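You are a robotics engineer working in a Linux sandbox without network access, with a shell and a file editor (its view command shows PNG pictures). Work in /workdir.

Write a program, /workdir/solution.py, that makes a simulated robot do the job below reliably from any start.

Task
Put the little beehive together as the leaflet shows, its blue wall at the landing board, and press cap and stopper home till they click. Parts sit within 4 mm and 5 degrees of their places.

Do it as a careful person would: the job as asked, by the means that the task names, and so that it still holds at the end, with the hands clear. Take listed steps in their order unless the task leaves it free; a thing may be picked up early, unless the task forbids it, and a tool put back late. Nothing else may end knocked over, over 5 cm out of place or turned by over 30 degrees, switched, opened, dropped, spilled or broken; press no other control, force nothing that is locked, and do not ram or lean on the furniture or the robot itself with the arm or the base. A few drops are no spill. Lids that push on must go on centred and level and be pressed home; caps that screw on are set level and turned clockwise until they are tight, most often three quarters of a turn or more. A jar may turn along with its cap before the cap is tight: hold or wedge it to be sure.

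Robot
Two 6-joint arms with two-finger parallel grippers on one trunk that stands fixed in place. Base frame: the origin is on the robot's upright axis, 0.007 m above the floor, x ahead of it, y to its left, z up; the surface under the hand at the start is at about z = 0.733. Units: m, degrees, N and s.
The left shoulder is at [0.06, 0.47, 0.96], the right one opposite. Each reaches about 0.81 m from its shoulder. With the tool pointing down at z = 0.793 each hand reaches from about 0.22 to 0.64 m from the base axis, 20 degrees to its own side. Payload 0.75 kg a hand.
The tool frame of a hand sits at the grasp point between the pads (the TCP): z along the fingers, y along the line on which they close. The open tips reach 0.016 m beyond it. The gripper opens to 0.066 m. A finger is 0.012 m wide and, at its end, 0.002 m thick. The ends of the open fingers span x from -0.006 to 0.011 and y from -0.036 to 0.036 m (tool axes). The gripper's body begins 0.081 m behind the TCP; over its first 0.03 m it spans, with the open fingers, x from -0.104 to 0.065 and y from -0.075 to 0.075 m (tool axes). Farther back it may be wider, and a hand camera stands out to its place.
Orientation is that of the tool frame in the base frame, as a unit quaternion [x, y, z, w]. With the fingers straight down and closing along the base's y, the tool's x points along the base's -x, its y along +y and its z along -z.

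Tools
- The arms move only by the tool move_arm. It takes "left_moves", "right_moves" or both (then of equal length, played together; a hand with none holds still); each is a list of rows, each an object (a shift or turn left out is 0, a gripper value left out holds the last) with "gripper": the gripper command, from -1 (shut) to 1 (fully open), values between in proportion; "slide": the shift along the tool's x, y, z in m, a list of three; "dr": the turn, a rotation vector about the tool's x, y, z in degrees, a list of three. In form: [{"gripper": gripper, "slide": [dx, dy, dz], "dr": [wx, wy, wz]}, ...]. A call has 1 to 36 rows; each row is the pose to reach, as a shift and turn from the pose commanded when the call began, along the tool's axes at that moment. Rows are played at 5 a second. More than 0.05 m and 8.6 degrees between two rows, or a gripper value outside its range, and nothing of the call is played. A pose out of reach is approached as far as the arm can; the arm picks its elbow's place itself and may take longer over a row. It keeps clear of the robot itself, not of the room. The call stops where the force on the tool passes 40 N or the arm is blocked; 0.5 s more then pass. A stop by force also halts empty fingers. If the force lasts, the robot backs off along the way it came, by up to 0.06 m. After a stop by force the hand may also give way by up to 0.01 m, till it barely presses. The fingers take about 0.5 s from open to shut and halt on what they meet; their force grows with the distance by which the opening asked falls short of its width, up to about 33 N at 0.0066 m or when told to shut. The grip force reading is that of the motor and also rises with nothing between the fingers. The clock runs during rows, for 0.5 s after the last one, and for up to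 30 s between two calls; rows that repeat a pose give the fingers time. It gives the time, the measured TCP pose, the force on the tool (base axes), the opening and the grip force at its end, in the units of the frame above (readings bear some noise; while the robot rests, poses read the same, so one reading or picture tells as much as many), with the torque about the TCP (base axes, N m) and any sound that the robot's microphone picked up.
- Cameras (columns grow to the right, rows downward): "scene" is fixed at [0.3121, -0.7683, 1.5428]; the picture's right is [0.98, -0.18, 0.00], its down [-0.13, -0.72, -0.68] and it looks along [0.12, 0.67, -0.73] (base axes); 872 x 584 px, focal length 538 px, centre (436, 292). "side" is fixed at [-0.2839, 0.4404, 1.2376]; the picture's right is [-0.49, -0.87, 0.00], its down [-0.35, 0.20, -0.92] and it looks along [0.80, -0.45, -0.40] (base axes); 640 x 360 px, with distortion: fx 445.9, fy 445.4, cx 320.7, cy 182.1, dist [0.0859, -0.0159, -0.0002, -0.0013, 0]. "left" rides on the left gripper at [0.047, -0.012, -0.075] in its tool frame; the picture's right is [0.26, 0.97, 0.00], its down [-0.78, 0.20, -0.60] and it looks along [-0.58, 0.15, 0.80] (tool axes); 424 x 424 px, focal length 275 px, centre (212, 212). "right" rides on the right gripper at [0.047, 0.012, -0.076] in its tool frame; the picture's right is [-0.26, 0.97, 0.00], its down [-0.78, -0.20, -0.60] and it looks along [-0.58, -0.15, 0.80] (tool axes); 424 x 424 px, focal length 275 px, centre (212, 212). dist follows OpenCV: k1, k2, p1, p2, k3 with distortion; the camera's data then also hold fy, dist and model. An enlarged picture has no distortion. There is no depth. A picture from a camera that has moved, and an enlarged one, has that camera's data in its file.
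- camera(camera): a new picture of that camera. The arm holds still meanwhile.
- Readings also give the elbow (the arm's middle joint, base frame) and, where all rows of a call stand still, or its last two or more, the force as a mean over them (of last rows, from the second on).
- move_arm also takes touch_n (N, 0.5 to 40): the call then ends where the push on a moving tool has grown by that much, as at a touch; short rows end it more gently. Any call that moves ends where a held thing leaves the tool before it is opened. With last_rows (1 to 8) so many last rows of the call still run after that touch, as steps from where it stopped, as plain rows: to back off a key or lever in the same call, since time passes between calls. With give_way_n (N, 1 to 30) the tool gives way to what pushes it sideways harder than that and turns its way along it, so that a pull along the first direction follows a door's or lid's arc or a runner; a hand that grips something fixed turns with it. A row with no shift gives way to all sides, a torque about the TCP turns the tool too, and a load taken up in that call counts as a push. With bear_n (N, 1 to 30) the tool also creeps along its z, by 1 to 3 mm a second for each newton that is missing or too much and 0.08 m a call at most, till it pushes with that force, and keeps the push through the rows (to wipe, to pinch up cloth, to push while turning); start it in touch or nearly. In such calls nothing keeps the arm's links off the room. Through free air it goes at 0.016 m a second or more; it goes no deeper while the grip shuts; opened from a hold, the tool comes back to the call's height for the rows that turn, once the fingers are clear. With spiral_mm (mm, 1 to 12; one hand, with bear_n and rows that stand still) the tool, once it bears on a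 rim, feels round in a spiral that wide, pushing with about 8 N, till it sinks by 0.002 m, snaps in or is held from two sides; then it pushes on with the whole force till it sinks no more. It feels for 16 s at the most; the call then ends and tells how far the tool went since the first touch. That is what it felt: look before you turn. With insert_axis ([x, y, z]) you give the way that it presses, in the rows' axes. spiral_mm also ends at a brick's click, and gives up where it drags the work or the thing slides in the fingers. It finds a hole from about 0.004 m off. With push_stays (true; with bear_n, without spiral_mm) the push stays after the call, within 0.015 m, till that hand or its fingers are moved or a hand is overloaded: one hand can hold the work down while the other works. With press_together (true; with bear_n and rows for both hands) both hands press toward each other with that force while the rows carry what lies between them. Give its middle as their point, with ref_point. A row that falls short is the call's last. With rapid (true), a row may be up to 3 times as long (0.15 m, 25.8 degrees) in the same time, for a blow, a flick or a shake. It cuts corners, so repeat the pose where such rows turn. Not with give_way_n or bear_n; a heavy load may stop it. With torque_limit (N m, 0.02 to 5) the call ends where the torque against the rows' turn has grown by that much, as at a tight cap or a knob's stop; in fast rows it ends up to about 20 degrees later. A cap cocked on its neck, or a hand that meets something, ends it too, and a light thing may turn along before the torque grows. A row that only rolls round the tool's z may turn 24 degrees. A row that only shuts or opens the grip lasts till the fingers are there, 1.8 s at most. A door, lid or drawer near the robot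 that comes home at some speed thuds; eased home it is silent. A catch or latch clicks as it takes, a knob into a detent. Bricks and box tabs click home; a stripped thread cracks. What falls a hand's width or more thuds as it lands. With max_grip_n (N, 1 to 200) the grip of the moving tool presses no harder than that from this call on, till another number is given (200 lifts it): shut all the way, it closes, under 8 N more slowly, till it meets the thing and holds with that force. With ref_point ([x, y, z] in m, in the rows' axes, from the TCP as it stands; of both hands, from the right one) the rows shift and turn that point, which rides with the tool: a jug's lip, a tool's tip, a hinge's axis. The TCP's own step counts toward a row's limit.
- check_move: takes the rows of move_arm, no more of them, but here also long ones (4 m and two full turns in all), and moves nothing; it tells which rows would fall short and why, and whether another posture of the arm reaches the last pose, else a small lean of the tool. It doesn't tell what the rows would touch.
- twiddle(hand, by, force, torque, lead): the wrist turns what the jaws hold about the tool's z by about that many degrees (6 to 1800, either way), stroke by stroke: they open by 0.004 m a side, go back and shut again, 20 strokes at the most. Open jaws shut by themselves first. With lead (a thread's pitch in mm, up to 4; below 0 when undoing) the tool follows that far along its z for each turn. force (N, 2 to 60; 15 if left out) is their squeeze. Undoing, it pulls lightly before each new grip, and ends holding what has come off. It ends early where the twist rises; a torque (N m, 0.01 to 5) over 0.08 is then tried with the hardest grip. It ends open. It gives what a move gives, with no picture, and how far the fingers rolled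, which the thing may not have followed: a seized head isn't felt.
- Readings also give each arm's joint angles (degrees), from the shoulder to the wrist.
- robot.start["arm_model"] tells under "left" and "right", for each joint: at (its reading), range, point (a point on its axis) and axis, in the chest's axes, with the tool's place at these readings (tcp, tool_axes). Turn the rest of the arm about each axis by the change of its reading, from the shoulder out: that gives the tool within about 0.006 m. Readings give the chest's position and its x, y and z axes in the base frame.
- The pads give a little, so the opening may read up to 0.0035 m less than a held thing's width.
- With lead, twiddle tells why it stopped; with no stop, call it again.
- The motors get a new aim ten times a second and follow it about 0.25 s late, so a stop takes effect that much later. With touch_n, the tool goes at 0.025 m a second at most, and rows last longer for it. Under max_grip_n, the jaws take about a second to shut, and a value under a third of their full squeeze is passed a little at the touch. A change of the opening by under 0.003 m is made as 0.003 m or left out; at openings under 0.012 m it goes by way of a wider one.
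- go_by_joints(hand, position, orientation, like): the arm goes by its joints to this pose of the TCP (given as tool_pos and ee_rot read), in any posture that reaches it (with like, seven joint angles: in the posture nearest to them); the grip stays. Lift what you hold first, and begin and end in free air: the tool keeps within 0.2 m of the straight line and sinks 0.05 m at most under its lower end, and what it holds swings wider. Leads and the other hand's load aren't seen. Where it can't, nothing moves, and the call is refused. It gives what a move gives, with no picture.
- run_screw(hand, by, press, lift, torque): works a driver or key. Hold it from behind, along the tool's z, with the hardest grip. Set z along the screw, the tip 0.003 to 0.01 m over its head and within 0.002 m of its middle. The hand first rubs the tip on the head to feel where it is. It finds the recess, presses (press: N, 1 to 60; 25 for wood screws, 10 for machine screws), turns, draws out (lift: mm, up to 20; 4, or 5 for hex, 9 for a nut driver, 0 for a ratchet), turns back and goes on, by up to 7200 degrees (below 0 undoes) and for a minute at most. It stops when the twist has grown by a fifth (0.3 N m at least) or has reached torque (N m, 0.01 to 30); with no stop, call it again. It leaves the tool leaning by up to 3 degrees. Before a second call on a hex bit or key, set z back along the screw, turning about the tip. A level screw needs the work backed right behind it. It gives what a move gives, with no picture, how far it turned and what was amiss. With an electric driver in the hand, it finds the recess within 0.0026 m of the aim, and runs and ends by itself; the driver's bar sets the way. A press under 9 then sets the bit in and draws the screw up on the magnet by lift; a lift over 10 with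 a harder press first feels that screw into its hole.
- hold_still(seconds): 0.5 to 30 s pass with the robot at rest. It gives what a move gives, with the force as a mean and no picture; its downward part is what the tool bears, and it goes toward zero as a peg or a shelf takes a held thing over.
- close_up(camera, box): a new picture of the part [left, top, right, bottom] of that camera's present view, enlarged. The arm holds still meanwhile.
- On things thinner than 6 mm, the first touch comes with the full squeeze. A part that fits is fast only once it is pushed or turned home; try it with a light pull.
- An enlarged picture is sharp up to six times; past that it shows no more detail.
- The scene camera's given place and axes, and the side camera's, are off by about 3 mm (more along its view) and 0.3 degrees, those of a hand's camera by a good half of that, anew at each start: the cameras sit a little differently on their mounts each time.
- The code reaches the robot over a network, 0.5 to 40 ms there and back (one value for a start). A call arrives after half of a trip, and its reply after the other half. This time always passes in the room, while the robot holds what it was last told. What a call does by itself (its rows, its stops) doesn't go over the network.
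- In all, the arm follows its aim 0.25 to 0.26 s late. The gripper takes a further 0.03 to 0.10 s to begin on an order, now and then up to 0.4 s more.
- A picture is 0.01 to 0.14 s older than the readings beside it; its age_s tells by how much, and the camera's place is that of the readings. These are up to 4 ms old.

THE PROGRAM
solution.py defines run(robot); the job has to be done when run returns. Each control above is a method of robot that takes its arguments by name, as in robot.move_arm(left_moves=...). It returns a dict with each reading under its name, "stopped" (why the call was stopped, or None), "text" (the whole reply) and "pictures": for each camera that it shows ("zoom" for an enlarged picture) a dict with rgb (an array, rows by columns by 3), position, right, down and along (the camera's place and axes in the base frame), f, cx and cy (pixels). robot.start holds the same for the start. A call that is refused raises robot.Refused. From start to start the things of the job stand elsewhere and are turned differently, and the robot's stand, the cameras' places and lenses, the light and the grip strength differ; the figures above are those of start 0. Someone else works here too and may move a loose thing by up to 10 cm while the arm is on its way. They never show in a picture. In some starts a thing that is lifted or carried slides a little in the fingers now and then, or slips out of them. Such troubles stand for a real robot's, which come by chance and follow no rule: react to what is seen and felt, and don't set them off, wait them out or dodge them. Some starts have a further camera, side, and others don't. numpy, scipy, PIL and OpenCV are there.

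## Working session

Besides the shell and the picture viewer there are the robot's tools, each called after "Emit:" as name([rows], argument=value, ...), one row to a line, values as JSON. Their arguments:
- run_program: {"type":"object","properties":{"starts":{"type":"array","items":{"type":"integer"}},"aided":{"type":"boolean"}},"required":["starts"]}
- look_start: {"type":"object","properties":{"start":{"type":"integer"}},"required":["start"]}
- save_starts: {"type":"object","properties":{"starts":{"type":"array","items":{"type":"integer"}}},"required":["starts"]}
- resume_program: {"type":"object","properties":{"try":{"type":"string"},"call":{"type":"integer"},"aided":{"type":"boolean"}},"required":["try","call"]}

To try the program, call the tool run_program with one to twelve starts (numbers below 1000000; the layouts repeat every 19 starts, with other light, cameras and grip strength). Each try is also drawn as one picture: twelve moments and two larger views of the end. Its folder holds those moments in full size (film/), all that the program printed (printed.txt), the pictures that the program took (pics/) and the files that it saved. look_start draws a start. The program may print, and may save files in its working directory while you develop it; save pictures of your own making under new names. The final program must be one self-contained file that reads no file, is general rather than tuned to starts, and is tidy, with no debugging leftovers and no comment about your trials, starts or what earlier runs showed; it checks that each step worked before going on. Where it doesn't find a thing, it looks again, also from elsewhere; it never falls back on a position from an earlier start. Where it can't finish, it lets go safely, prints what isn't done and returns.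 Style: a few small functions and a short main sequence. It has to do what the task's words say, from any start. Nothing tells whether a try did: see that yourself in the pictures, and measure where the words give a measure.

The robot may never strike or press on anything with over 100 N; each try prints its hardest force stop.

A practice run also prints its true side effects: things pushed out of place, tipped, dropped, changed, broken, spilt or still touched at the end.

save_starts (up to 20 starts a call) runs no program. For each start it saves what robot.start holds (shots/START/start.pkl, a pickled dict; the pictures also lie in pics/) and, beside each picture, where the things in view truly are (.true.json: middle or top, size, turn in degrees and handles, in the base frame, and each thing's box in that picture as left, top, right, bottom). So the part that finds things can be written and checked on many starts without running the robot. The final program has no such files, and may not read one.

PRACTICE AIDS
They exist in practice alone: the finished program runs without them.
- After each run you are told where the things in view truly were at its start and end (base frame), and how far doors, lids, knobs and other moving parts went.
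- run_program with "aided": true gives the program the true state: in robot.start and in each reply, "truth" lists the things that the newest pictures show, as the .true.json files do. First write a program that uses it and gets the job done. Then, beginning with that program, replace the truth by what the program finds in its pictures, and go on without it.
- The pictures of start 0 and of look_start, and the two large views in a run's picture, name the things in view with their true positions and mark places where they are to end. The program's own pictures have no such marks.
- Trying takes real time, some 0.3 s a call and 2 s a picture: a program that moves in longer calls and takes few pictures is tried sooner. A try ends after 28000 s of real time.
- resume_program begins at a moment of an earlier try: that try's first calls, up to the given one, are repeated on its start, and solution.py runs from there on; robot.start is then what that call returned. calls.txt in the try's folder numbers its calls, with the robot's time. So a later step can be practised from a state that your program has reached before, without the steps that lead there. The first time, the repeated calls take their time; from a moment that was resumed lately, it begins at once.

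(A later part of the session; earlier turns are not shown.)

```bash
cd /workdir && cat src/k_dragging.py
```

```text
# ---------------------------------------------------------------- drawing things within reach

FOOTING = {"floor": 115, "wall rack": 90, "roof": 120}  # how far the friction under a thing reaches from its middle (mm)
OUT_OF_REACH, PULL_COST, BARRED, STEPS = 25, 3, 500, 26
SLANTS = (10, 18, 25, 32, 38)  # how far the fingers may lean that drag the rack by a wall
COURSES = np.exp(1j * np.arange(0, 360, 5) * DEG)


def wrists(tools):
    return tools[..., :3, 3] - HAND_LENGTH * tools[..., :3, 2]


@functools.cache
def placing_needs(place):
    """Where over the floor a wrist may be to set a part in, and at what cost."""
    part, grasps = Body(place.name, SHAPES[place.name], np.eye(4)), grasps_of(place.name)
    hive = [Body("floor", SHAPES["floor"], np.eye(4))]
    hive += [Body(done.name, SHAPES[done.name], done.seats[0]) for done in LEAFLET[:LEAFLET.index(place)]]
    hands, options = hand_balls(grasps.width + 5), []
    for seat in place.seats[:2]:
        cost = grasps.price + slant_cost(part, grasps.T, seat) + nearness_cost(placed(shift(z=place.drop) @ seat @ grasps.T, hands), hive)
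        options.append(np.c_[wrists(shift(z=place.entry + HOVER) @ seat @ grasps.T), cost][cost < cost.min() + 5])
    return np.unique(np.vstack(options).round(3), axis=0)


def picking_needs(bench, part, ground, options=None, chosen=True):
    """Where over its ground a wrist may be to pinch a part, and at what cost."""
    grasps, needs = grasps_of(part.name), []
    for degrees, price in options or leans(part):
        k = np.isfinite(grasps.spans(degrees)) & chosen
        tools, hands = part.T @ grasps.askew(degrees)[k], hand_balls(grasps.spans(degrees)[k] + 8)
        cost = nearness_cost(placed(tools, hands), [bench.table, *(b for b in bench.group(ground) if b is not part)])
        cost += 2 * price + grasps.price[k] + twist_cost(part, grasps.T[k], tools) * (not options) + 4 * (1 + tools[:, 2, 2]) ** 2
        needs.append(np.c_[wrists(inv(ground.T) @ tools), cost][cost < 2 * OUT_OF_REACH])
    return np.unique(np.vstack(needs).round(3), axis=0)


def reach_cost(arms, needs, poses):
    """For each pose of a level ground, how hard it is for the arms to meet all these needs."""
    if len(poses) > 2000:
        return np.concatenate([reach_cost(arms, needs, half) for half in np.array_split(poses, 2)])
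    shoulders = np.array([arm.shoulder for arm in arms]) - poses[:, None, :3, 3]
    shoulders, total = np.float32(shoulders @ poses[:, :3, :3]), 0
    for options in map(np.float32, needs):
        at = options[:, :3]
        span = np.sqrt((shoulders ** 2).sum(2)[..., None] + (at ** 2).sum(1) - 2 * shoulders @ at.T)
        span += 2.3 * np.maximum(shoulders[:1, :, 2:] - at[:, 2] + 0.02, 0) ** 2  # the upper arm does not go below the level
        over = np.maximum(span - 0.545, 0)
        total += (options[:, 3] + np.where(span < 0.592, (over / 0.028) ** 2, OUT_OF_REACH + 300 * (over - 0.04))).min((1, 2), initial=1e4)
    return total


def traction(weight):
    """How hard the finger tips have to press on a thing of this weight to draw it along."""
    return 7 + 3.5 * weight


class Handle:
    """A place by which an arm can drag a thing, with all its grips and the cost of taking each of them now."""

    def __init__(self, bench, ground, arm, part, options, costs, here):
        grasps = grasps_of(part.name)
        self.arm, self.part, self.point = arm, part, (inv(ground.T) @ part.T @ grasps.at[here.argmax()])[:3, 3]
        fitting = np.isfinite([grasps.spans(lean) for lean, _ in options]) & here
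        self.costs, self.grips = costs[fitting], [(k, options[j][0]) for j, k in zip(*np.nonzero(fitting))]
        self.holds = np.vstack([inv(ground.T) @ part.T @ grasps.askew(lean)[k] for (lean, _), k in zip(options, fitting)])
        self.needs = picking_needs(bench, part, ground, options, here)
        weight = sum(HEFT.get(body.name, 0) for body in bench.group(ground))
        self.press = traction(weight) * (part is ground and self.point[2] > ground.shape.high[2])
        self.ground, self.footing = ground, FOOTING[ground.name] * MM * (2.5 if self.press else 1)
        self.friction = max(0.8 * weight, 0.3 * self.press)
        self.toil = PULL_COST + (self.point - ground.shape.middle)[2] / (60 * MM)
        self.inward = (np.clip(self.point, ground.shape.low, ground.shape.high) - self.point) * [1, 1, 0]  # for a push

    def tipping(self, courses):
        """How hard a wall has to be held down, for the force with which it is drawn along its pocket."""
        x, _, z = self.point
        return racked(self.part) * np.abs(courses.real) * (z - 20 * MM) / (self.part.shape.high[0] - np.sign(courses.real) * x)

    @property
    def awkward(self):
        """What a step costs on each of the courses, as the thing itself has them."""
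        angle = lambda way: np.abs(np.angle(COURSES * (way @ [1, -1j, 0]))) / DEG
        return (np.interp(angle(self.ground.shape.middle - self.point), (0, 90), (0.3, 0))
                + np.interp(angle(self.inward) * self.inward.any(), (15, 32, 33), (0, 0.6, BARRED))
                + np.interp(self.tipping(COURSES), (0.35, 1, 1.01), (0, 1.6, BARRED)))

    def stiff(self):
        """The same handle, with the wrist keeping the thing from turning as it would."""
        handle = copy.copy(self)
        handle.footing, handle.toil = 2.5 * self.footing, self.toil + PULL_COST
        return handle

    def like(self, other):
        return self.footing == other.footing and np.allclose(self.point, other.point)

    def reaches(self, arm, poses, obstacles):
        """Which grips an arm can have at which poses of the thing."""
        postures = backward(arm.shoulder, poses @ self.holds[:, None])
        clear = np.isfinite(strain(postures))
        clear[clear] = room(arm.balls(postures[clear], 30), obstacles) > 8 * MM
        return clear

    def best_grip(self, bench, poses, obstacles):
        """How many of these poses the best grip reaches, how many all grips of both arms reach, and that grip."""
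        own, others = [self.reaches(arm, poses, obstacles) for arm in (self.arm, bench.other(self.arm))]
        reached = np.cumprod(own, 1).sum(1)
        best = np.argmin(self.costs + (reached < len(poses)) * PULL_COST + 10 / (reached + 0.01))
        return reached[best], np.cumprod((own | others).sum(0) > 2).sum(), (self, *self.grips[best])


def drag_handles(bench, ground):
    """The best places by which a thing can be dragged."""
    parts, found = [body for body in bench.group(ground) if body.name.endswith(("floor", "roof", "wall", "rack", "board"))], []
    for part, arm in itertools.product(parts, bench.arms):
        options, places = [(degrees, price / 3) for degrees, price in leans(part)], grasps_of(part.name).at[:, :3, 3]
        if racked(part):
            options = [(int(sign * slant - lean_of(part)), (slant - SLANTS[0]) / 4) for slant in SLANTS for sign in (-1, 1)]
        costs = np.array([pick_costs(bench, arm, part, 0, [option])[0] for option in options])
        for here in (places == np.unique(places, axis=0)[:, None]).all(2):
            found.append((costs[:, here].min(), arm, part, options, costs, here))
    handles = [Handle(bench, ground, *rest) for cost, *rest in sorted(found, key=first)[:14] if np.isfinite(cost)]
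    handles += [handle.stiff() for handle in handles if racked(handle.part) and handle.point[1] < -80 * MM]
    return [handle for handle in handles if handle.press < 25]


def spots(poses, points):
    """Where over the table these points of a stack of frames are, as complex numbers."""
    return ((poses[..., :2, :3] @ points[..., None])[..., 0] + poses[..., :2, 3]) @ [1, 1j]


def drawn(ground, footings, poses, points, steps):
    """The poses that a thing comes to when a point of it is drawn by a short step."""
    hand = spots(poses, points)
    lever = hand - spots(poses, ground.shape.centre)
    swing = (lever.conj() * steps).imag / (footings ** 2 + np.abs(lever) ** 2)
    origin, M = hand * (1 - np.exp(1j * swing)) + steps, np.zeros_like(poses) + np.eye(4)
    M[..., :3, :3], M[..., 0, 3], M[..., 1, 3] = about("z", swing), origin.real, origin.imag
    return M @ poses


def trail(handle, point, goal):
    """The poses that a thing goes through when a point of it is drawn straight to a spot."""
    poses = [handle.ground.T]
    for left in (3, 2, 1):
        poses.append(drawn(handle.ground, handle.footing, poses[-1], point, (goal - spots(poses[-1], point)) / left))
    return np.array(poses)


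class Hindrances:
    """The things on the table and the mat's edge (None), as a dragged thing meets them, with the price of each."""

    def __init__(self, bench, ground, movable):
        self.rim = outline(ground.shape, ground.T)
        self.bodies = [None, *(body for body in bench.resting(*bench.group(ground)) if not body.base)]
        maps = [distances(footprint(body.shape, [body.T])) if body else bench.mat_room() for body in self.bodies]
        self.maps = np.int8(np.clip(np.stack(maps, -1), -99, 99))
        self.prices = np.array([3 + min(least_pick_cost(bench, body), BARRED) + (body.shape.radius / (38 * MM)) ** 2
                                if body in movable else BARRED for body in self.bodies])
        self.elbow_room = [40 if body in movable and body.shape.radius < 0.1 else 0 for body in self.bodies]
        self.at_first = np.maximum(self.gaps(ground.T), np.where(self.prices < 8, 14, -99))

    def gaps(self, poses):
        return self.maps[cells(placed(np.float32(poses), self.rim))].min(-2)

    def met(self, poses, step):
        """Which of them are in the way to these poses, and which would be too near if the thing stayed there."""
        gaps = self.gaps(poses)
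        return gaps < np.minimum(self.at_first - 4 + step / 2, 12), gaps < np.minimum(self.at_first - 4, self.elbow_room)


def spread_drags(bench, ground, handles, hindrances):
    """Grows the ways to drag a thing step by step. Gives for each pose its handle, its way, its cost and what has to go."""
    choice = np.repeat(np.arange(len(handles)), 12)
    poses, course = np.tile(ground.T, (len(choice), 1, 1)), np.arange(len(choice)) * 30 * DEG
    struck, ways = np.zeros((len(choice), 1), bool), np.zeros((len(choice), STEPS), int)
    points, footings, awkward, toil = map(np.array, zip(*((h.point, h.footing, h.awkward, h.toil) for h in handles)))
    toil, effort, seen = toil[choice], np.zeros(len(choice)), np.zeros(0)
    for step in range(STEPS):
        k = np.repeat(np.arange(len(choice)), 12000 // max(len(choice), 1))
        choice, course, effort, ways = choice[k], course[k] + bench.random.normal(0, 0.35, len(k)), effort[k], ways[k]
        poses = drawn(ground, footings[choice], poses[k], points[choice], 15 * MM * np.exp(1j * course))
        middles, (passing, staying) = spots(poses, ground.shape.middle), hindrances.met(poses, step)
        yaws, struck = np.arctan2(poses[:, 1, 0], poses[:, 0, 0]), struck[k] | passing
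        toil = toil[k] + 0.1 + 0.04 * step + awkward[choice, np.int32(np.rint((course - yaws) / (5 * DEG))) % len(COURSES)]
        prices = struck @ hindrances.prices
        marks = np.c_[middles.real, middles.imag, yaws, course, choice, prices] / [0.01, 0.01, 0.08, 1.5, 1, 5]
        marks = np.rint(marks) @ 200.0 ** np.arange(6)
        k = np.argsort(toil + 0.3 * effort)
        k = k[np.unique(marks[k], return_index=True)[1]]
        k = bench.random.permutation(k[(prices[k] + toil[k] < BARRED) & ~np.isin(marks[k], seen)])[:4000]
        for j, handle in enumerate(handles):
            mine = k[choice[k] == j]
            effort[mine] = np.maximum(effort[mine], reach_cost(bench.arms, [handle.needs], poses[mine]))
        k = k[effort[k] < OUT_OF_REACH]
        choice, course, effort, ways, poses, struck, toil = (values[k] for values in (choice, course, effort, ways, poses, struck, toil))
        ways[:, step:], seen = len(seen) + np.arange(len(k))[:, None], np.r_[seen, marks[k]]
        yield poses, choice, ways, toil + 0.3 * effort + (struck | staying[k]) @ hindrances.prices, struck | staying[k]


def later_pick_cost(bench, part, site):
    """How hard a part will be to pick up once the hive stands at this site."""
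    later, part = copy.copy(bench), copy.copy(part)
    later.bodies = [Body("hive", HIVE, site), *(body for body in bench.bodies if body.name not in ("floor", part.name))]
    face_arms(later, part)
    return least_pick_cost(later, part)


class Goal:
    """What a thing is dragged for: a quick estimate of what its poses cost, and a check of the pose that it has."""

    def __init__(self, ground, estimate, enough, check=lambda: 0):
        self.ground, self.estimate, self.enough, self.check = ground, estimate, enough, check

    def cost(self, bench, T):
        group, now = bench.group(self.ground), self.ground.T
        move(group, T)
        checked = self.check()
        move(group, now)
        return max(checked, self.estimate(T[None])[0])


def plan_drag(bench, goal, movable):
    """The best way to drag a thing; None if there is no need or no gain.

    Gives the first grip, the poses of the whole way, how many of them that grip reaches, and the loose things in the way.
    """
    ground, now = goal.ground, goal.cost(bench, goal.ground.T)
    if now * bench.urgency < goal.enough or not (handles := drag_handles(bench, ground)):
        return None
    hindrances = Hindrances(bench, ground, movable)
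    poses, choice, ways, cost, struck = map(np.concatenate, zip(*spread_drags(bench, ground, handles, hindrances)))
    cost, after = cost / bench.urgency, goal.estimate(poses)
    near = lambda k: np.linalg.norm((poses - poses[k])[:, :2, ::3] * [0.15, 1], axis=(1, 2)) < 22 * MM
    for _ in range(120):
        if (cost + after).min(initial=now) >= 0.9 * now:
            break
        end = np.argmin(cost + after)
        way, loose = np.unique(ways[end]), list(itertools.compress(hindrances.bodies, struck[end]))
        obstacles, alike = [TRUNK, *bench.resting(*bench.group(ground), *loose)], filter(handles[choice[end]].like, handles)
        reached, covered, grip = max((handle.best_grip(bench, poses[way], obstacles) for handle in alike), key=first)
        if (stuck := max(covered, reached) if reached > 1 else reached) < len(way):
            cost[(near(way[stuck])[ways] if stuck > 2 else ways == way[stuck]).any(1) & (choice == choice[end])] = np.inf
        elif (truly := goal.cost(bench, poses[end])) > after[end] + 2:
            after = np.maximum(after, truly * near(end))
        else:
            log('   drag plan', ground.name, 'merit %.1f from %.1f' % (truly, now), offset(ground.T, poses[end])[[0, 1, 5]] * SC[[0, 1, 5]], reached, 'of', len(way), 'try', _, len(poses), [b.name for b in loose])
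            return grip, poses[way], reached, loose
    return None


def pull(handle, way, holds, lead):
    """Takes a thing through some poses by the first of the holds that reaches; gives its likely pose and the joints' next lead."""
< truncated lines 254-260 >
...handle.press + 0.5 * handle.tipping(push / (way[0, :2, 0] @ [1, 1j]))
    short = arm.haul(tools, np.array([push.real, push.imag, -press]), lead)
    return trail(handle, point, begin + spots(arm.T, PINCH * MM) - start)[-1], np.clip(0.8 * lead + 0.7 * short, -2 * DEG, 2 * DEG)


def ease_back(bench, arm, wall, k, tool):
    """Takes the hand back with a wall that may have tipped up in its pocket; if the wall has come out, the hand keeps it."""
    arm.glide(tool, 4, free=False)
    seats = [leaning(wall, degrees) for degrees in (-8, 0, 8)]
    look_among(bench, wall, swings(arm, grasps_of(wall.name).T[k]), seats)
    if np.greater(apart(wall.T, seats[1]), (10, 24)).any():
        seize(arm, wall, k)
        raise Trouble(f"the {wall.name} has come out of the rack")


def drag(bench, grip, poses):
    """Pinches a thing and draws it over the mat by stages, looking after each; the wrist turns along with it."""
    (handle, k, lean), lead = grip, 0
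    arm, part, ground = handle.arm, handle.part, handle.ground
    park(bench, bench.other(arm))
    slant = lean_of(part) + lean if racked(part) else lean
    pinch(bench, arm, part, k, lean)
    slants = np.linspace(np.copysign(SLANTS[0], slant), slant, 6) - lean_of(part) if racked(part) else np.linspace(0, slant, 6)
    holds = inv(ground.T) @ part.T @ np.array([grasps_of(part.name).askew(degrees)[k] for degrees in slants])
    holds = pose(0.7 * handle.inward) @ holds
    point = apply(holds[0], PINCH * MM)
    slips = [pose(point) @ turn("z", yaw) @ pose(-point) for yaw in (0, -5, 5)] + [shift(y=y) for y in (-15, 15, 30) if racked(part)]
    for done, goal in enumerate(poses[:0:-3][::-1] if len(poses) > 1 else poses):
        way = trail(handle, point, spots(goal, point))
        spare = room(placed(way, ground.shape.balls), bench.resting(*bench.group(ground)), 7 * MM)
        if done and (spare.min() < spare[0] - 3 * MM or apart(way[-1], goal)[1] > 15):
            break
        T, lead = pull(handle, way, holds, lead)
        locate(bench, ground, [*(T @ slip for slip in slips), *way[:2]])
        log('   stage', offset(way[0], way[-1])[[0, 1, 5]] * SC[[0, 1, 5]], 'went', offset(way[0], ground.T)[[0, 1, 5]] * SC[[0, 1, 5]], 'footing', handle.footing, 'crept', (apply(inv(ground.T) @ arm.T, PINCH * MM) - point) * 1e3)
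        crept = (apply(inv(ground.T) @ arm.T, PINCH * MM) - point) * [1, not racked(part), 1]
        if np.linalg.norm(crept) > 9 * MM + np.linalg.norm(handle.inward):
            if racked(part):
                ease_back(bench, arm, part, k, pose(-ground.T[:3, :3] @ crept) @ arm.T)
            break
    let_go(bench, arm, part)
    locate(bench, ground, [ground.T @ slip for slip in slips])
    log('   DRAGGED', offset(poses[-1], ground.T) * SC)


# ---------------------------------------------------------------- making room

def free_seats(bench, arm, part, attitude, swept):
    """Poses on the bare mat, clear of the swept area and apart from each other, that suit a part, with their costs."""
    taken = np.any([footprint(body.shape, [body.T]) for body in bench.resting(part)], 0)
    spare = np.minimum(np.minimum(distances(swept) - 10, distances(taken)), bench.mat_room() - 15 + part.shape.radius / (6 * MM))
    turned = [bench.table.T @ turn("z", heading(part.T @ inv(attitude)) + yaw) @ attitude for yaw in range(-90, 91, 15)]
    seats = (np.array([pose(spot) for spot in GROUND[::4, ::4][spare[::4, ::4] > 20]])[:, None] @ turned).reshape(-1, 4, 4)
    gap = spare[cells(placed(np.float32(seats), outline(part.shape, attitude)))].min(1)
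    few = bench.random.permutation(np.nonzero(gap > 12)[0])[:3000]
    seats, gap, model = seats[few], gap[few], Body(part.name, part.shape, turned[0])
    cost = reach_cost([arm], [picking_needs(bench, model, bench.table)], seats @ inv(model.T) @ bench.table.T)
    cost += (np.maximum(50 - gap, 0) / 25) ** 2 + np.linalg.norm((seats - part.T) * [0.3, 0.3, 0.3, 4], axis=(1, 2))
    for _ in range(30):
        if cost.min(initial=np.inf) < 15:
            k = cost.argmin()
            yield cost[k], seats[k]
            cost[np.linalg.norm((seats - seats[k]) * ([part.shape.radius / 2] * 3 + [1]), axis=(1, 2)) < 40 * MM] = np.inf


def possible_holds(bench, arm, part):
    """The holds that an arm can get on a part, from the table or by hand-overs, with their widths and costs."""
    grasps, holder = grasps_of(part.name), part.base
    if holder not in bench.arms:
        return grasps.T, grasps.width, pick_costs(bench, arm, part)[0]
    costs = HAND_OVER_COST * (1 + len(part.misses)) + grasps.beside(holder.hold, holder.gap)
    if arm is not holder:
        return grasps.T, grasps.width, costs
    costs = HAND_OVER_COST + (costs[:, None] + grasps.pairs).min(0)
    return np.vstack([[arm.hold], grasps.T]), np.r_[arm.gap, grasps.width], np.r_[0, costs]


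def resting_attitudes(bench, part):
    """How a part may be put on the table, each with its cost; at the worst, as it hangs in the hand."""
    attitudes = [(max(lying(part.shape), key=lambda T: T[2, :3] @ part.T[2, :3]), 0), (attitudes_of(part.name, fallen=False)[0], 0)]
    if part.base in bench.arms:
        hanging = Body(part.name, part.shape, turn("y", 180) @ inv(part.base.hold))
        attitudes.append((pose(-np.r_[hanging.middle[:2], hanging.corners[:, 2].min()]) @ hanging.T, 20))
    return attitudes


def waiting_place(bench, part, swept, site):
    """The spot on the table from which a part can best be fetched later, with the cost of putting it there."""
    best, held = (np.inf, None), part.base in bench.arms
    builder = min(bench.arms, key=lambda arm: np.linalg.norm(arm.shoulder - site[:3, 3]))
    for arm in sorted(bench.arms, key=lambda arm: (arm is not part.base, arm is not builder)):
        holds, widths, picks = possible_holds(bench, arm, part)
        picks += HAND_OVER_COST * (arm is not builder)
        few = picks < picks.min() + (20 if held else 6)
        for attitude, price in resting_attitudes(bench, part):
            for cost, seat in free_seats(bench, arm, part, attitude, swept):
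                if cost + price + picks.min() < best[0]:
                    place = Place(part.name, [seat], entry=10)
                    cost += price + (picks[few] + place_costs(bench, arm, part, place, holds[few], widths[few])[0]).min()
                    if cost < best[0]:
                        later = later_pick_cost(bench, Body(part.name, part.shape, seat), site)
                        best = min(best, (cost + (min(later, BARRED) if held else later), place), key=first)
    return best


def set_aside(bench, part, swept, site):
    """Gets a loose thing out of the swept area and out of the hive's shadow; tells whether it was moved."""
    cost, place = waiting_place(bench, part, swept, site)
    if part.name == "roof" and not part.base and cost > 8:
        goal, away = picking_goal(bench, part, site), distances(swept)
        overlap = lambda poses: np.maximum(20 - away[cells(placed(np.float32(poses), outline(part.shape, part.T)))].min(1), 0)
        if bring(bench, Goal(part, lambda poses: goal.estimate(poses) + 2 * overlap(poses), 10, goal.check), swept):
            return True
    if place:
        put_down(bench, fetch(bench, part, place), place)
    return place is not None


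def fetch_hemmed_in(bench, swept, site):
    """Moves the loose parts that would be much harder to get at once the hive stands at this site."""
    for part in bench.loose():
        if later_pick_cost(bench, part, site) > least_pick_cost(bench, part) + 5:
            set_aside(bench, part, swept, site)


def bring(bench, goal, reserved=False):
    """Drags a thing, in as many pulls as are of use, to where its pose has the least cost; tells whether it was moved."""
    ground, movable, moved = goal.ground, bench.loose(), False
    for _ in range(8):
        if not (plan := plan_drag(bench, goal, movable)):
            break
        grip, poses, reached, loose = plan
        swept, site = footprint(ground.shape, poses) | reserved, poses[-1] if ground is bench.floor else bench.floor.T
        for part in sorted(loose, key=lambda body: (body.shape.radius < 0.1, body.name == "roof", least_pick_cost(bench, body))):
            if not set_aside(bench, part, swept, site):
                movable.remove(part)
                break
        else:
            if ground is bench.floor:
                fetch_hemmed_in(bench, swept, site)
            drag(bench, grip, poses[:reached])
            moved = True
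    return moved


def picking_goal(bench, ground, site):
    """To get at the roof, or at all the walls in their rack, with the hive at this site."""
    parts = bench.group(ground)[1:] or [ground]
    needs = [picking_needs(bench, part, ground) for part in parts]
    ground.home = ground.T if ground.home is None else ground.home
    bother = lambda poses: racked(parts[0]) * np.interp(straying(ground, poses), (0, 0.3, 20), (0, 4, 10))
    return Goal(ground, lambda poses: reach_cost(bench.arms, needs, poses) + bother(poses), 10,
                lambda: sum(min(later_pick_cost(bench, part, site), OUT_OF_REACH) for part in parts))


def rack_way(bench):
    """A map of where the wall rack would be drawn if the hive were out of the way."""
    without = copy.copy(bench)
    without.bodies = bench.resting(bench.floor)
    plans = [plan_drag(without, picking_goal(without, rack, np.eye(4)), without.loose()) for rack in bench.named("wall rack")]
    return footprint(SHAPES["wall rack"], [T for plan in plans if plan for T in plan[1]])


def shadow_cost(bench, part):
    """Gives a quick estimate, for poses of the hive, of how much they add to the cost of picking up a part."""
    without, grasps, options = copy.copy(bench), grasps_of(part.name), [(2 * OUT_OF_REACH, distances(bench.mat & False))]
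    without.bodies = bench.resting(*bench.group(bench.floor))
    face_arms(without, part)
    for arm in bench.arms:
        costs, leans = pick_costs(without, arm, part)
        for k in np.argsort(costs)[:min(np.isfinite(costs).sum(), 30):2]:
            tools = part.T @ grasps.askew(leans[k])[k] @ [np.eye(4), shift(z=-50)]
            balls = arm.balls(backward(arm.shoulder, tools), grasps.width[k] + 8).reshape(-1, 4)
            balls, covered = balls[balls[:, 2] - balls[:, 3] < bench.table.T[2, 3] + HIVE.high[2]], np.zeros_like(bench.mat, np.uint8)
            for row, column, radius in zip(*cells(balls), balls[:, 3]):
                cv2.circle(covered, (int(column), int(row)), int(radius / CELL), 1, -1)
            options.append((costs[k], distances(covered > 0)))
    ends = lambda poses: cells(placed(poses, np.array([(-40, 0, 0, 0), (40, 0, 0, 0)]) * MM))
    least = min(map(first, options))
    return lambda poses: np.min([cost + np.maximum(122 - away[ends(poses)].min(1), 0) for cost, away in options], 0) - least


def bring_hive(bench, part, place):
    """Sees to it that the arms get to the hive's empty places, this one above all, and to the parts round it."""
    floor, needs = bench.floor, [placing_needs(empty) for empty in LEAFLET if not empty.part]
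    begun = len(bench.group(floor)) > 1
    shadows = [shadow_cost(bench, body) for body in bench.loose() if (body is part or not begun) and least_pick_cost(bench, body) > 10]
    reach = lambda poses: 1.5 * reach_cost(bench.arms, needs, poses) + sum(shadow(poses) for shadow in shadows)
    check = lambda: 2 * min(OUT_OF_REACH, *map(np.min, onward_costs(bench, part, place, 0).values()))
    if begun:
        bring(bench, Goal(floor, reach, 1.8 * OUT_OF_REACH, check))
    else:
        away = distances(rack_way(bench))
        bring(bench, Goal(floor, lambda poses: reach(poses) + np.maximum(160 - away[cells(poses[:, :3, 3])], 0) / 2, 26, check))
        fetch_hemmed_in(bench, footprint(floor.shape, [floor.T]), floor.T)


def clearing_step(bench, part):
    """The shift over the mat after which a part can best be picked up; None if that gains too little."""
    others, mat, ends = bench.resting(part), bench.mat_room(), [(least_pick_cost(bench, part) - PULL_COST / bench.urgency, None)]
    for length, angle in itertools.product((25, 45, 70, 110), range(0, 360, 30)):
        way = np.array(line(part.T, shift(*turn("z", angle)[:3, 0] * length) @ part.T, 5, 5))
        spare = room(placed(np.array([part.T, *way]), part.shape.balls), others, 5 * MM)
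        if spare.min() > spare[0] - MM and mat[cells(apply(way[-1], part.shape.middle))] > 15:
            moved = Body(part.name, part.shape, way[-1])
            ends.append((later_pick_cost(bench, moved, bench.floor.T) + length / 100, way[-1] @ inv(part.T)))
    return min(ends, key=first)[1]


def draw_clear(bench, part):
    """Presses on a flat part that the fingers cannot get round, and draws it toward where they can; tells whether it did."""
    if (step := clearing_step(bench, part)) is None:
        return False
    course, weight = unit(step[:3, 3]), HEFT.get(part.name, 0)
    rim = 1 / np.abs(course @ part.T[:3, :3] / (part.shape.high - part.shape.middle)).max()
    for aside in np.outer((max(part.shape.radius - 0.1, 0), 0.5 * rim, 0.85 * rim), course):
        tools = np.array([pose(top_of(part, aside), T[:3, :3]) @ shift(*-PINCH) for T in meeting_poses()[:300]])
        costs = np.array([tightness(bench, arm, part, np.array([tools, step @ tools, shift(z=30) @ tools]), np.zeros(len(tools)))
                          for arm in bench.arms]) + 5 * (1 + tools[:, 2, 2])
        if np.isfinite(costs.min()):
            arm = bench.arms[costs.min(1).argmin()]
            park(bench, bench.other(arm))
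            touch_top(bench, arm, part, tools[costs.min(0).argmin(), :3, :3], aside)
            arm.haul([step @ arm.T], traction(weight) * (0.3 * course - [0, 0, 1]))
            arm.glide(shift(z=30) @ arm.T)
            locate(bench, part, [*line(part.T, step @ part.T, 12, 5)[::-1], part.T])
            return True
    return False


def bring_part(bench, part):
    """Gets a part to where it can be picked up."""
    ground = part.base or part
    for _ in range(5):
        if ground not in bench.arms and ground.name in ("wall rack", "roof"):
            bring(bench, picking_goal(bench, ground, bench.floor.T))
        if part.base or least_pick_cost(bench, part) * bench.urgency < 8 or not draw_clear(bench, part):
            break


def straying(body, poses):
    """By how much these poses of a thing that is no part of the hive lie too far from where it stood."""
    away = np.linalg.norm((poses - body.home) @ np.r_[body.shape.middle, 1], axis=1) / (30 * MM)
    turned = np.linalg.norm((poses - body.home)[:, :2, 0], axis=1) / (18 * DEG)
    return np.linalg.norm(np.maximum([away, turned], 1) - 1, axis=0)


def put_rack_back(bench):
    """Slides the emptied wall rack back to where it stood."""
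    for rack in bench.named("wall rack"):
        if rack.home is not None:
            bring(bench, Goal(rack, lambda poses: np.interp(straying(rack, poses), (0, 0.3, 20), (0, 25, 300)), 24))
```

```bash
cd /workdir && sed -n 250,262p src/k_dragging.py && cat src/j_handling.py src/l_main.py
```

```text
def pull(handle, way, holds, lead):
    """Takes a thing through some poses by the first of the holds that reaches; gives its likely pose and the joints' next lead."""
    arm, point = handle.arm, apply(holds[0], PINCH * MM)
    start, (begin, end) = spots(arm.T, PINCH * MM), spots(way[[0, -1]], point)
    tools = pose(np.array([(start - begin).real, (start - begin).imag, 0])) @ way[1:] @ holds[:, None]
    tools = tools[np.argmin(np.maximum(np.linalg.norm(wrists(tools) - arm.shoulder, axis=2).max(1), 0.59))]
    slid = np.diff(spots(way[[0, -1]], handle.ground.shape.centre))[0]
    push = handle.friction * slid / np.sqrt(abs(slid * (end - begin)))
    press = handle.press + 0.5 * handle.tipping(push / (way[0, :2, 0] @ [1, 1j]))
    short = arm.haul(tools, np.array([push.real, push.imag, -press]), lead)
    return trail(handle, point, begin + spots(arm.T, PINCH * MM) - start)[-1], np.clip(0.8 * lead + 0.7 * short, -2 * DEG, 2 * DEG)
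# ---------------------------------------------------------------- taking and passing on

def opening(bench, part, tool, width):
    """The finger gap that leaves the most room both inside and outside the fingers."""
    gaps = np.minimum(width + np.arange(5, 28, 2), 66)
    balls = placed(tool, hand_balls(gaps))
    outside, own = room(balls, bench.obstacles(part)) / MM, room(balls, [part] if part else []) / MM
    inside = (gaps - width) / 2 - 2 * (np.maximum.accumulate(own) - own)
    return gaps[np.argmax(np.minimum(outside + 1, inside) + gaps / 50)]


def look_among(bench, part, guesses, seats=()):
    """Looks which of several guessed poses a part has; gives its support."""
    return bench.look(part, around(np.vstack([apply(T, part.shape.corners) for T in guesses]), 0), 3, guesses, seats)[part]


def swings(arm, hold):
    """The poses that a part may have come to by sliding and swinging between the fingers."""
    return [arm.T @ shift(*PINCH) @ turn("y", swing) @ shift(z=min(abs(swing), 3)) @ shift(*-PINCH) @ inv(hold)
            for swing in (0, -15, 15, -32, 32, -50, 50, -70, 70)]


def confirm(bench, part, points=None, scale=1.0):
    """Looks at a part, and complains if it or a thing near it does not show where it should be."""
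    before = part.base.hold if part.base in bench.arms else None
    support = bench.look(part, points, scale)
    if before is not None:
        slipped = lambda *most: np.greater(apart(before @ shift(*PINCH), part.base.hold @ shift(*PINCH)), most).any()
        if slipped(4, 6) or support[part][0] < 0.2 and support[part][1] > 30:
            support[part] = look_among(bench, part, [part.T, *swings(part.base, before)])
        if slipped(8, 8):
            raise Trouble(f"the {part.name} has shifted in the fingers")
    near = [body for body in bench.resting(part)
            if not body.base and np.linalg.norm(body.middle - part.middle) < body.shape.radius + 0.15]
    for body in (part, *near):
        if astray(support[body]) and astray(bench.look(body, scale=4)[body]):
            raise Trouble(f"the {body.name} is not where it was")


def locate(bench, part, guesses):
    look_among(bench, part, guesses)
    confirm(bench, part, scale=2)


def pinch(bench, arm, part, k, lean=0):
    """Brings the open fingers round a part by one of its grasps, looking on the way, and shuts them."""
    grasps = grasps_of(part.name)
    grasp, width = grasps.askew(lean)[k], grasps.spans(lean)[k]
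    gap = opening(bench, part, part.T @ grasp, width)
    part.misses.append(grasp)
    travel(bench, arm, part.T @ grasp @ shift(z=-50), gap)
    confirm(bench, part, scale=3)
    arm.glide(part.T @ grasp @ shift(z=-22))
    confirm(bench, part, around(apply(part.T @ grasp, PINCH * MM), 30))
    arm.settle(part.T @ grasp @ shift(z=-20), [PINCH * MM], (gap - width) / 4 + 0.5, 3)
    arm.glide(part.T @ grasp, 8, free=False)
    if arm.settle(part.T @ grasp, [PINCH * MM], 1.5, 4, free=False) > 4:
        raise Trouble(f"the fingers do not get round the {part.name}")
    arm.grip(0)
    if grasps.width[k] and not max(grasps.width[k] - 4, 0.8) < arm.gap < width + 3:
        arm.grip(gap)
        if len(part.misses) > 2 and part in bench.loose():
            let_go(bench, arm, part)
            bench.lose(part)
        raise Trouble(f"the fingers missed the {part.name}")
    part.misses.pop()
    if racked(part) and lean:
        slant = lean_of(part) + lean
        part.T = leaning(part, np.clip(slant, -8, 8))
        arm.glide(part.T @ grasps.askew(slant - lean_of(part))[k], 4, free=False)


def seize(arm, part, k):
    """Notes that the part is now in the hand, with the pinched place squarely between the fingers."""
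    at = grasps_of(part.name).at[k]
    A = inv(arm.T) @ part.T @ at
    swing = Rotation.align_vectors([(0, np.sign(A[1, 1]), 0)], [A[:3, 1]])[0].as_rotvec()
    arm.held, arm.hold, part.base = part, at @ inv(nudged(A, np.r_[0, -A[1, 3], 0, swing])), arm


def let_go(bench, arm, part):
    """Opens the fingers as far as there is room, and draws them back."""
    arm.held = None
    arm.grip(opening(bench, part, arm.T, arm.gap + 1))
    arm.glide(arm.T @ shift(z=-32), 10)


def lift_clear(bench, arm, least=LIFT):
    """Raises the hand by at least so much if it can, and on till its load is free of the things about it."""
    if arm.held and (under := TRUNK.shape.high - arm.held.corners.min(0))[::2].min() > 0:
        arm.glide(shift(under[0] / MM + 8, 0, 3) @ arm.T, 6, free=False)  # the trunk overhangs the table
    tools = np.array([shift(z=height) for height in range(0, 140, 12)]) @ arm.T
    postures = backward(arm.shoulder, tools)
    tools = tools[:max(np.isfinite(np.cumsum(strain(postures))).sum(), (postures[:3, 2] > 22 * DEG).sum(), 1)]
    tools = tools[min(least // 12, len(tools) - 1):]
    spare = room(placed(tools @ inv(arm.hold), arm.held.shape.balls), bench.obstacles(), 20 * MM) if arm.held else 0
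    if least or np.argmax(spare):
        arm.glide(tools[np.argmax(spare)], 6, free=False)


def take(bench, arm, part, k, lean):
    """Picks a part up with one of its grasps; if what it stood in comes along, it is put back."""
    pinch(bench, arm, part, k, lean)
    base, rest, low = part.base, part.T, arm.T
    seize(arm, part, k)
    lift_clear(bench, arm)
    if base and astray(bench.look(base)[base]):
        arm.glide(low, 4, free=False)
        part.base, part.T, part.misses = base, rest, [*part.misses, arm.hold]
        let_go(bench, arm, part)
        raise Trouble(f"the {part.name} sticks in the {base.name}")
    confirm(bench, part, scale=2)
    lift_clear(bench, arm, 0)


def hand_over(bench, giver, onward):
    """Passes a part to the other hand, which takes it by the grasp that is best for what follows."""
    part, taker = giver.held, bench.other(giver)
    k, meeting = plan_meeting(bench, giver, onward)
    park(bench, taker)
    travel(bench, giver, meeting)
    pinch(bench, taker, part, k)
    seize(taker, part, k)
    let_go(bench, giver, part)
    park(bench, giver)
    return taker


def fetch(bench, part, place):
    """Gets a part into a hand that can set it in its place."""
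    grasps = grasps_of(part.name)
    if part.base not in bench.arms:
        confirm(bench, part, scale=3)
        face_arms(bench, part)
        onward = onward_costs(bench, part, place, 3)
        picks = {arm: pick_costs(bench, arm, part) for arm in bench.arms}
        arm = min(bench.arms, key=lambda arm: (picks[arm][0] + onward[arm]).min())
        costs = picks[arm][0] + onward[arm]
        if not np.isfinite(costs.min()):
            bench.urgency *= 2
            raise Trouble(f"the {part.name} is out of reach")
        park(bench, bench.other(arm))
        take(bench, arm, part, costs.argmin(), picks[arm][1][costs.argmin()])
    for later in (2, 1, 0, 0):
        arm = part.base
        onward = onward_costs(bench, part, place, later)[bench.other(arm)]
        direct = place_costs(bench, arm, part, place, arm.hold[None], np.array([arm.gap]))[0][0]
        if direct + grasps.slippage_cost(arm.hold) <= HAND_OVER_COST + 1 + (grasps.beside(arm.hold, arm.gap) + onward).min():
            break
        hand_over(bench, arm, onward)
    return part.base


# ---------------------------------------------------------------- setting parts in

def put_down(bench, arm, place):
    """Sets the held part on the table."""
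    part = arm.held
    seat = place.poses()[place_costs(bench, arm, part, place, arm.hold[None], np.array([arm.gap]))[1][0]]
    travel(bench, arm, shift(z=place.entry + HOVER) @ seat @ arm.hold)
    confirm(bench, part, scale=3)
    arm.glide(shift(z=-2) @ seat @ arm.hold, 4, free=False)
    arm.ease()
    part.base, part.T = None, seat
    let_go(bench, arm, part)
    confirm(bench, part, scale=3)


def bear_down(arm, limit):
    """Pushes straight down, ever harder, till there is a click or the force reaches the limit, and eases off again."""
    rest, ordered, torque = arm.aim, backward(arm.origin, arm.aim), -arm.lever(arm.q)[2]
    for newtons in range(3, 48, 3):
        if arm.clicked or np.linalg.norm(arm.force) > limit:
            break
        arm.send(line(arm.aim, forward(arm.origin, ordered + newtons * torque / STIFFNESS)[0], 4, 2))
        log('press', newtons, arm.force, arm.T[:3, 3] * 1e3)
    arm.send(line(arm.aim, rest, 10, 4))


def top_of(part, aside=0):
    """The point of a part's surface straight over its middle, or over a point beside that."""
    column = np.r_[part.middle + aside, 0] + np.outer(np.arange(60, -60, -0.25) * MM, (0, 0, 1, 0))
    return column[np.argmax(room(column[:, None], [part]) <= 0), :3]


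def touch_top(bench, arm, part, attitude, aside=0):
    """Sets the tips of the shut fingers on top of a part."""
    above = lambda height: shift(z=height) @ pose(top_of(part, aside), attitude) @ shift(*-PINCH)
    travel(bench, arm, above(25))
    arm.grip(0)
    confirm(bench, part, scale=2)
    arm.settle(above(8), [PINCH * MM], 1.5, 4)
    arm.glide(above(0), 3, free=False)


class Insertion:
    """The way of a held part into the seat that suits the hand best."""

    def __init__(self, bench, arm, place):
        self.bench, self.arm, self.place, self.part = bench, arm, place, arm.held
        self.choice = place_costs(bench, arm, arm.held, place, arm.hold[None], np.array([arm.gap]))[1][0]

    @property
    def seat(self):
        return self.place.poses()[self.choice]

    def tool(self, height):
        return shift(z=height) @ self.seat @ self.place.lean @ self.arm.hold

    def feet(self):
        """How far the part's feet are from where they belong (mm)."""
        return (apply(self.part.T, self.place.feet) - apply(self.seat, self.place.feet)) / MM

    def approach(self):
        travel(self.bench, self.arm, shift(z=self.place.entry + HOVER) @ self.seat @ self.place.stand_off @ self.arm.hold)
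        confirm(self.bench, self.part, scale=3)
        if self.place.entry > self.place.mouth:
            self.arm.settle(self.tool(self.place.entry + 6), apply(inv(self.arm.hold), [(0, 0, 0)]), (1.5, 1.5, 5), 3)

    def enter(self):
        """Tries the mouth, aiming against each miss, till the part's feet are in."""
        arm, mouth, aim = self.arm, self.place.mouth, np.zeros(2)
        look = lambda: confirm(self.bench, self.part, around(apply(shift(z=mouth) @ self.seat, self.place.feet), 22))
        for attempt in range(8):
            aside = shift(*aim + self.bench.random.normal(size=2) * 0.2 * max(attempt - 2, 0))
            arm.glide(aside @ self.tool(mouth + 5), 10)
            look()
            arm.settle(aside @ self.tool(mouth + 3), apply(inv(arm.hold), self.place.feet), (0.7, 0.7, 2))
            arm.glide(aside @ self.tool(mouth - 8), 3, free=False)
            look()
            log('   mouth', offset(self.seat, self.part.T) * SC, self.feet()[:, 2].max() - mouth, aside[:2, 3] * 1e3)
            if arm.clicked or self.feet()[:, 2].max() < mouth - 3.2 and np.abs(self.feet()[:, :2]).max() < 4:
                return
            aim = np.clip(0.6 * (aim - self.feet()[:, :2].mean(0)), -1.5, 1.5)
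        raise Trouble(f"the {self.part.name} does not go in")

    def sink(self):
        """Lowers the part to its seat, or to where it may drop the rest of the way; where it sticks, it is eased and aimed anew."""
        arm, drop = self.arm, self.place.drop
        for beyond in (2, 4, 7, 12):
            arm.glide(self.tool(drop - beyond), 8, free=False)
            confirm(self.bench, self.part)
            height = self.feet()[:, 2].max()
            log('   down', offset(self.seat, self.part.T) * SC, self.arm.force, height)
            if arm.clicked or height < 1.2 * drop + 3 + 3 * self.place.clicks or beyond == 12:
                break
            arm.glide(self.tool(height + 3), 4, free=False)
            arm.settle(self.tool(height + 2), apply(inv(arm.hold), self.place.feet), (0.7, 0.7, 3), 4, free=False)

    def check(self):
        """Looks whether the part that was let go has stayed, from elsewhere too if it hardly shows."""
        bench, part = self.bench, self.part
        if self.arm.thudded:
            bench.lose(part)
            raise Trouble(f"the {part.name} has fallen")
        guesses = [self.seat, *line(self.seat, part.T, 12, 90)]
        if look_among(bench, part, guesses, [self.seat])[1] < 50 or not self.place.holds(part):
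            park(bench, self.arm)
            for _ in outlooks_on(bench, [part.middle]):
                look_among(bench, part, guesses, [self.seat])
                confirm(bench, part, scale=0.5)
        confirm(bench, part, scale=0.5)


def set_in(bench, arm, place):
    """Lowers the held part into its place, presses it home if it is one that clicks, and lets it go."""
    part, way = arm.held, Insertion(bench, arm, place)
    way.approach()
    way.enter()
    way.sink()
    if place.clicks:
        bear_down(arm, 27)
    part.base, arm.thudded, attitude = place.base, False, arm.T[:3, :3]
    let_go(bench, arm, part)
    way.check()
    if place.clicks and not arm.clicked:
        touch_top(bench, arm, part, attitude)
        bear_down(arm, 36)
        arm.glide(shift(z=30) @ arm.T)
        way.check()
        arm.clicked |= abs(way.feet()[:, 2].mean()) < 0.6  # it lies as low as only a part that has snapped does
    log('   SEATED', part.name, (inv(way.seat) @ part.T)[:3, 3] * 1e3, offset(way.seat, part.T)[3:] / DEG, arm.clicked)
    if not place.holds(part) or place.clicks and not arm.clicked:
        raise Trouble(f"the {part.name} does not sit right")
# ---------------------------------------------------------------- the job

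def free_hand(bench, arm):
    """After a mishap: finds out whether a hand still has its part, and gets it clear of things."""
    part = arm.held
    if part:
        arm.grip(0)
        if arm.clicked:
            part.base = bench.floor
        if arm.gap > 0.8 and part.base is arm:
            lift_clear(bench, arm, 96)
            return locate(bench, part, swings(arm, arm.hold))
        arm.held = None
        if part.base is arm:
            bench.lose(part)
    if arm.shut or clearance(bench, arm, backward(arm.shoulder, arm.T[None]))[0] < 15 * MM:
        let_go(bench, arm, part)
    if arm.T[2, 3] < bench.table.T[2, 3] + 0.18:
        lift_clear(bench, arm, 96)


def recover(bench):
    for arm in sorted(bench.arms, key=lambda arm: arm.held is not None):
        free_hand(bench, arm)
    take_stock(bench)


def persist(bench, step, *arguments):
    """Does a step, and after each mishap sorts things out and tries it again; tells whether it got done."""
    for attempt in range(10):
        try:
            if attempt:
                recover(bench)
            step(bench, *arguments)
            return True
        except (Trouble, bench.robot.Refused) as trouble:
            print(trouble)
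    return False


def empty_hands(bench, wanted=None):
    """Puts down what the hands hold, but for the wanted part."""
    for arm in bench.arms:
        if arm.held not in (None, wanted) and not set_aside(bench, arm.held, footprint(HIVE, [bench.floor.T]), bench.floor.T):
            raise Trouble(f"there is no room for the {arm.held.name}")


def fill(bench, place):
    """Gets a part of the right kind into a place of the hive."""
    spare = [part for part in bench.named(place.name) if all(part is not other.part for other in LEAFLET)]
    if not spare:
        raise Trouble(f"the {place.name} is not to be seen")
    place.base = bench.floor
    part = max(spare, key=lambda part: (part.base is place.base, part.base in bench.arms, not part.base, part.middle[0]))
    if not place.holds(part) or place.clicks and not any(arm.clicked for arm in bench.arms):
        empty_hands(bench, part)
        for body in bench.loose():
            face_arms(bench, body)
        bring_hive(bench, part, place)
        bring_part(bench, part)
        set_in(bench, fetch(bench, part, place), place)
    place.part, part.base, bench.urgency = part, place.base, 1
    for arm in bench.arms:
        arm.clicked = False


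def stand_back(bench):
    for arm in bench.arms:
        park(bench, arm)


def run(robot):
    bench = Bench(robot)
    if persist(bench, survey):
        for place in LEAFLET:
            if not persist(bench, fill, place):
                break
    for step in (empty_hands, put_rack_back, stand_back):
        persist(bench, step)
    missing = [place.name for place in LEAFLET if not place.part]
    print("Not fitted: " + ", ".join(missing) if missing else "The hive is put together.")
```

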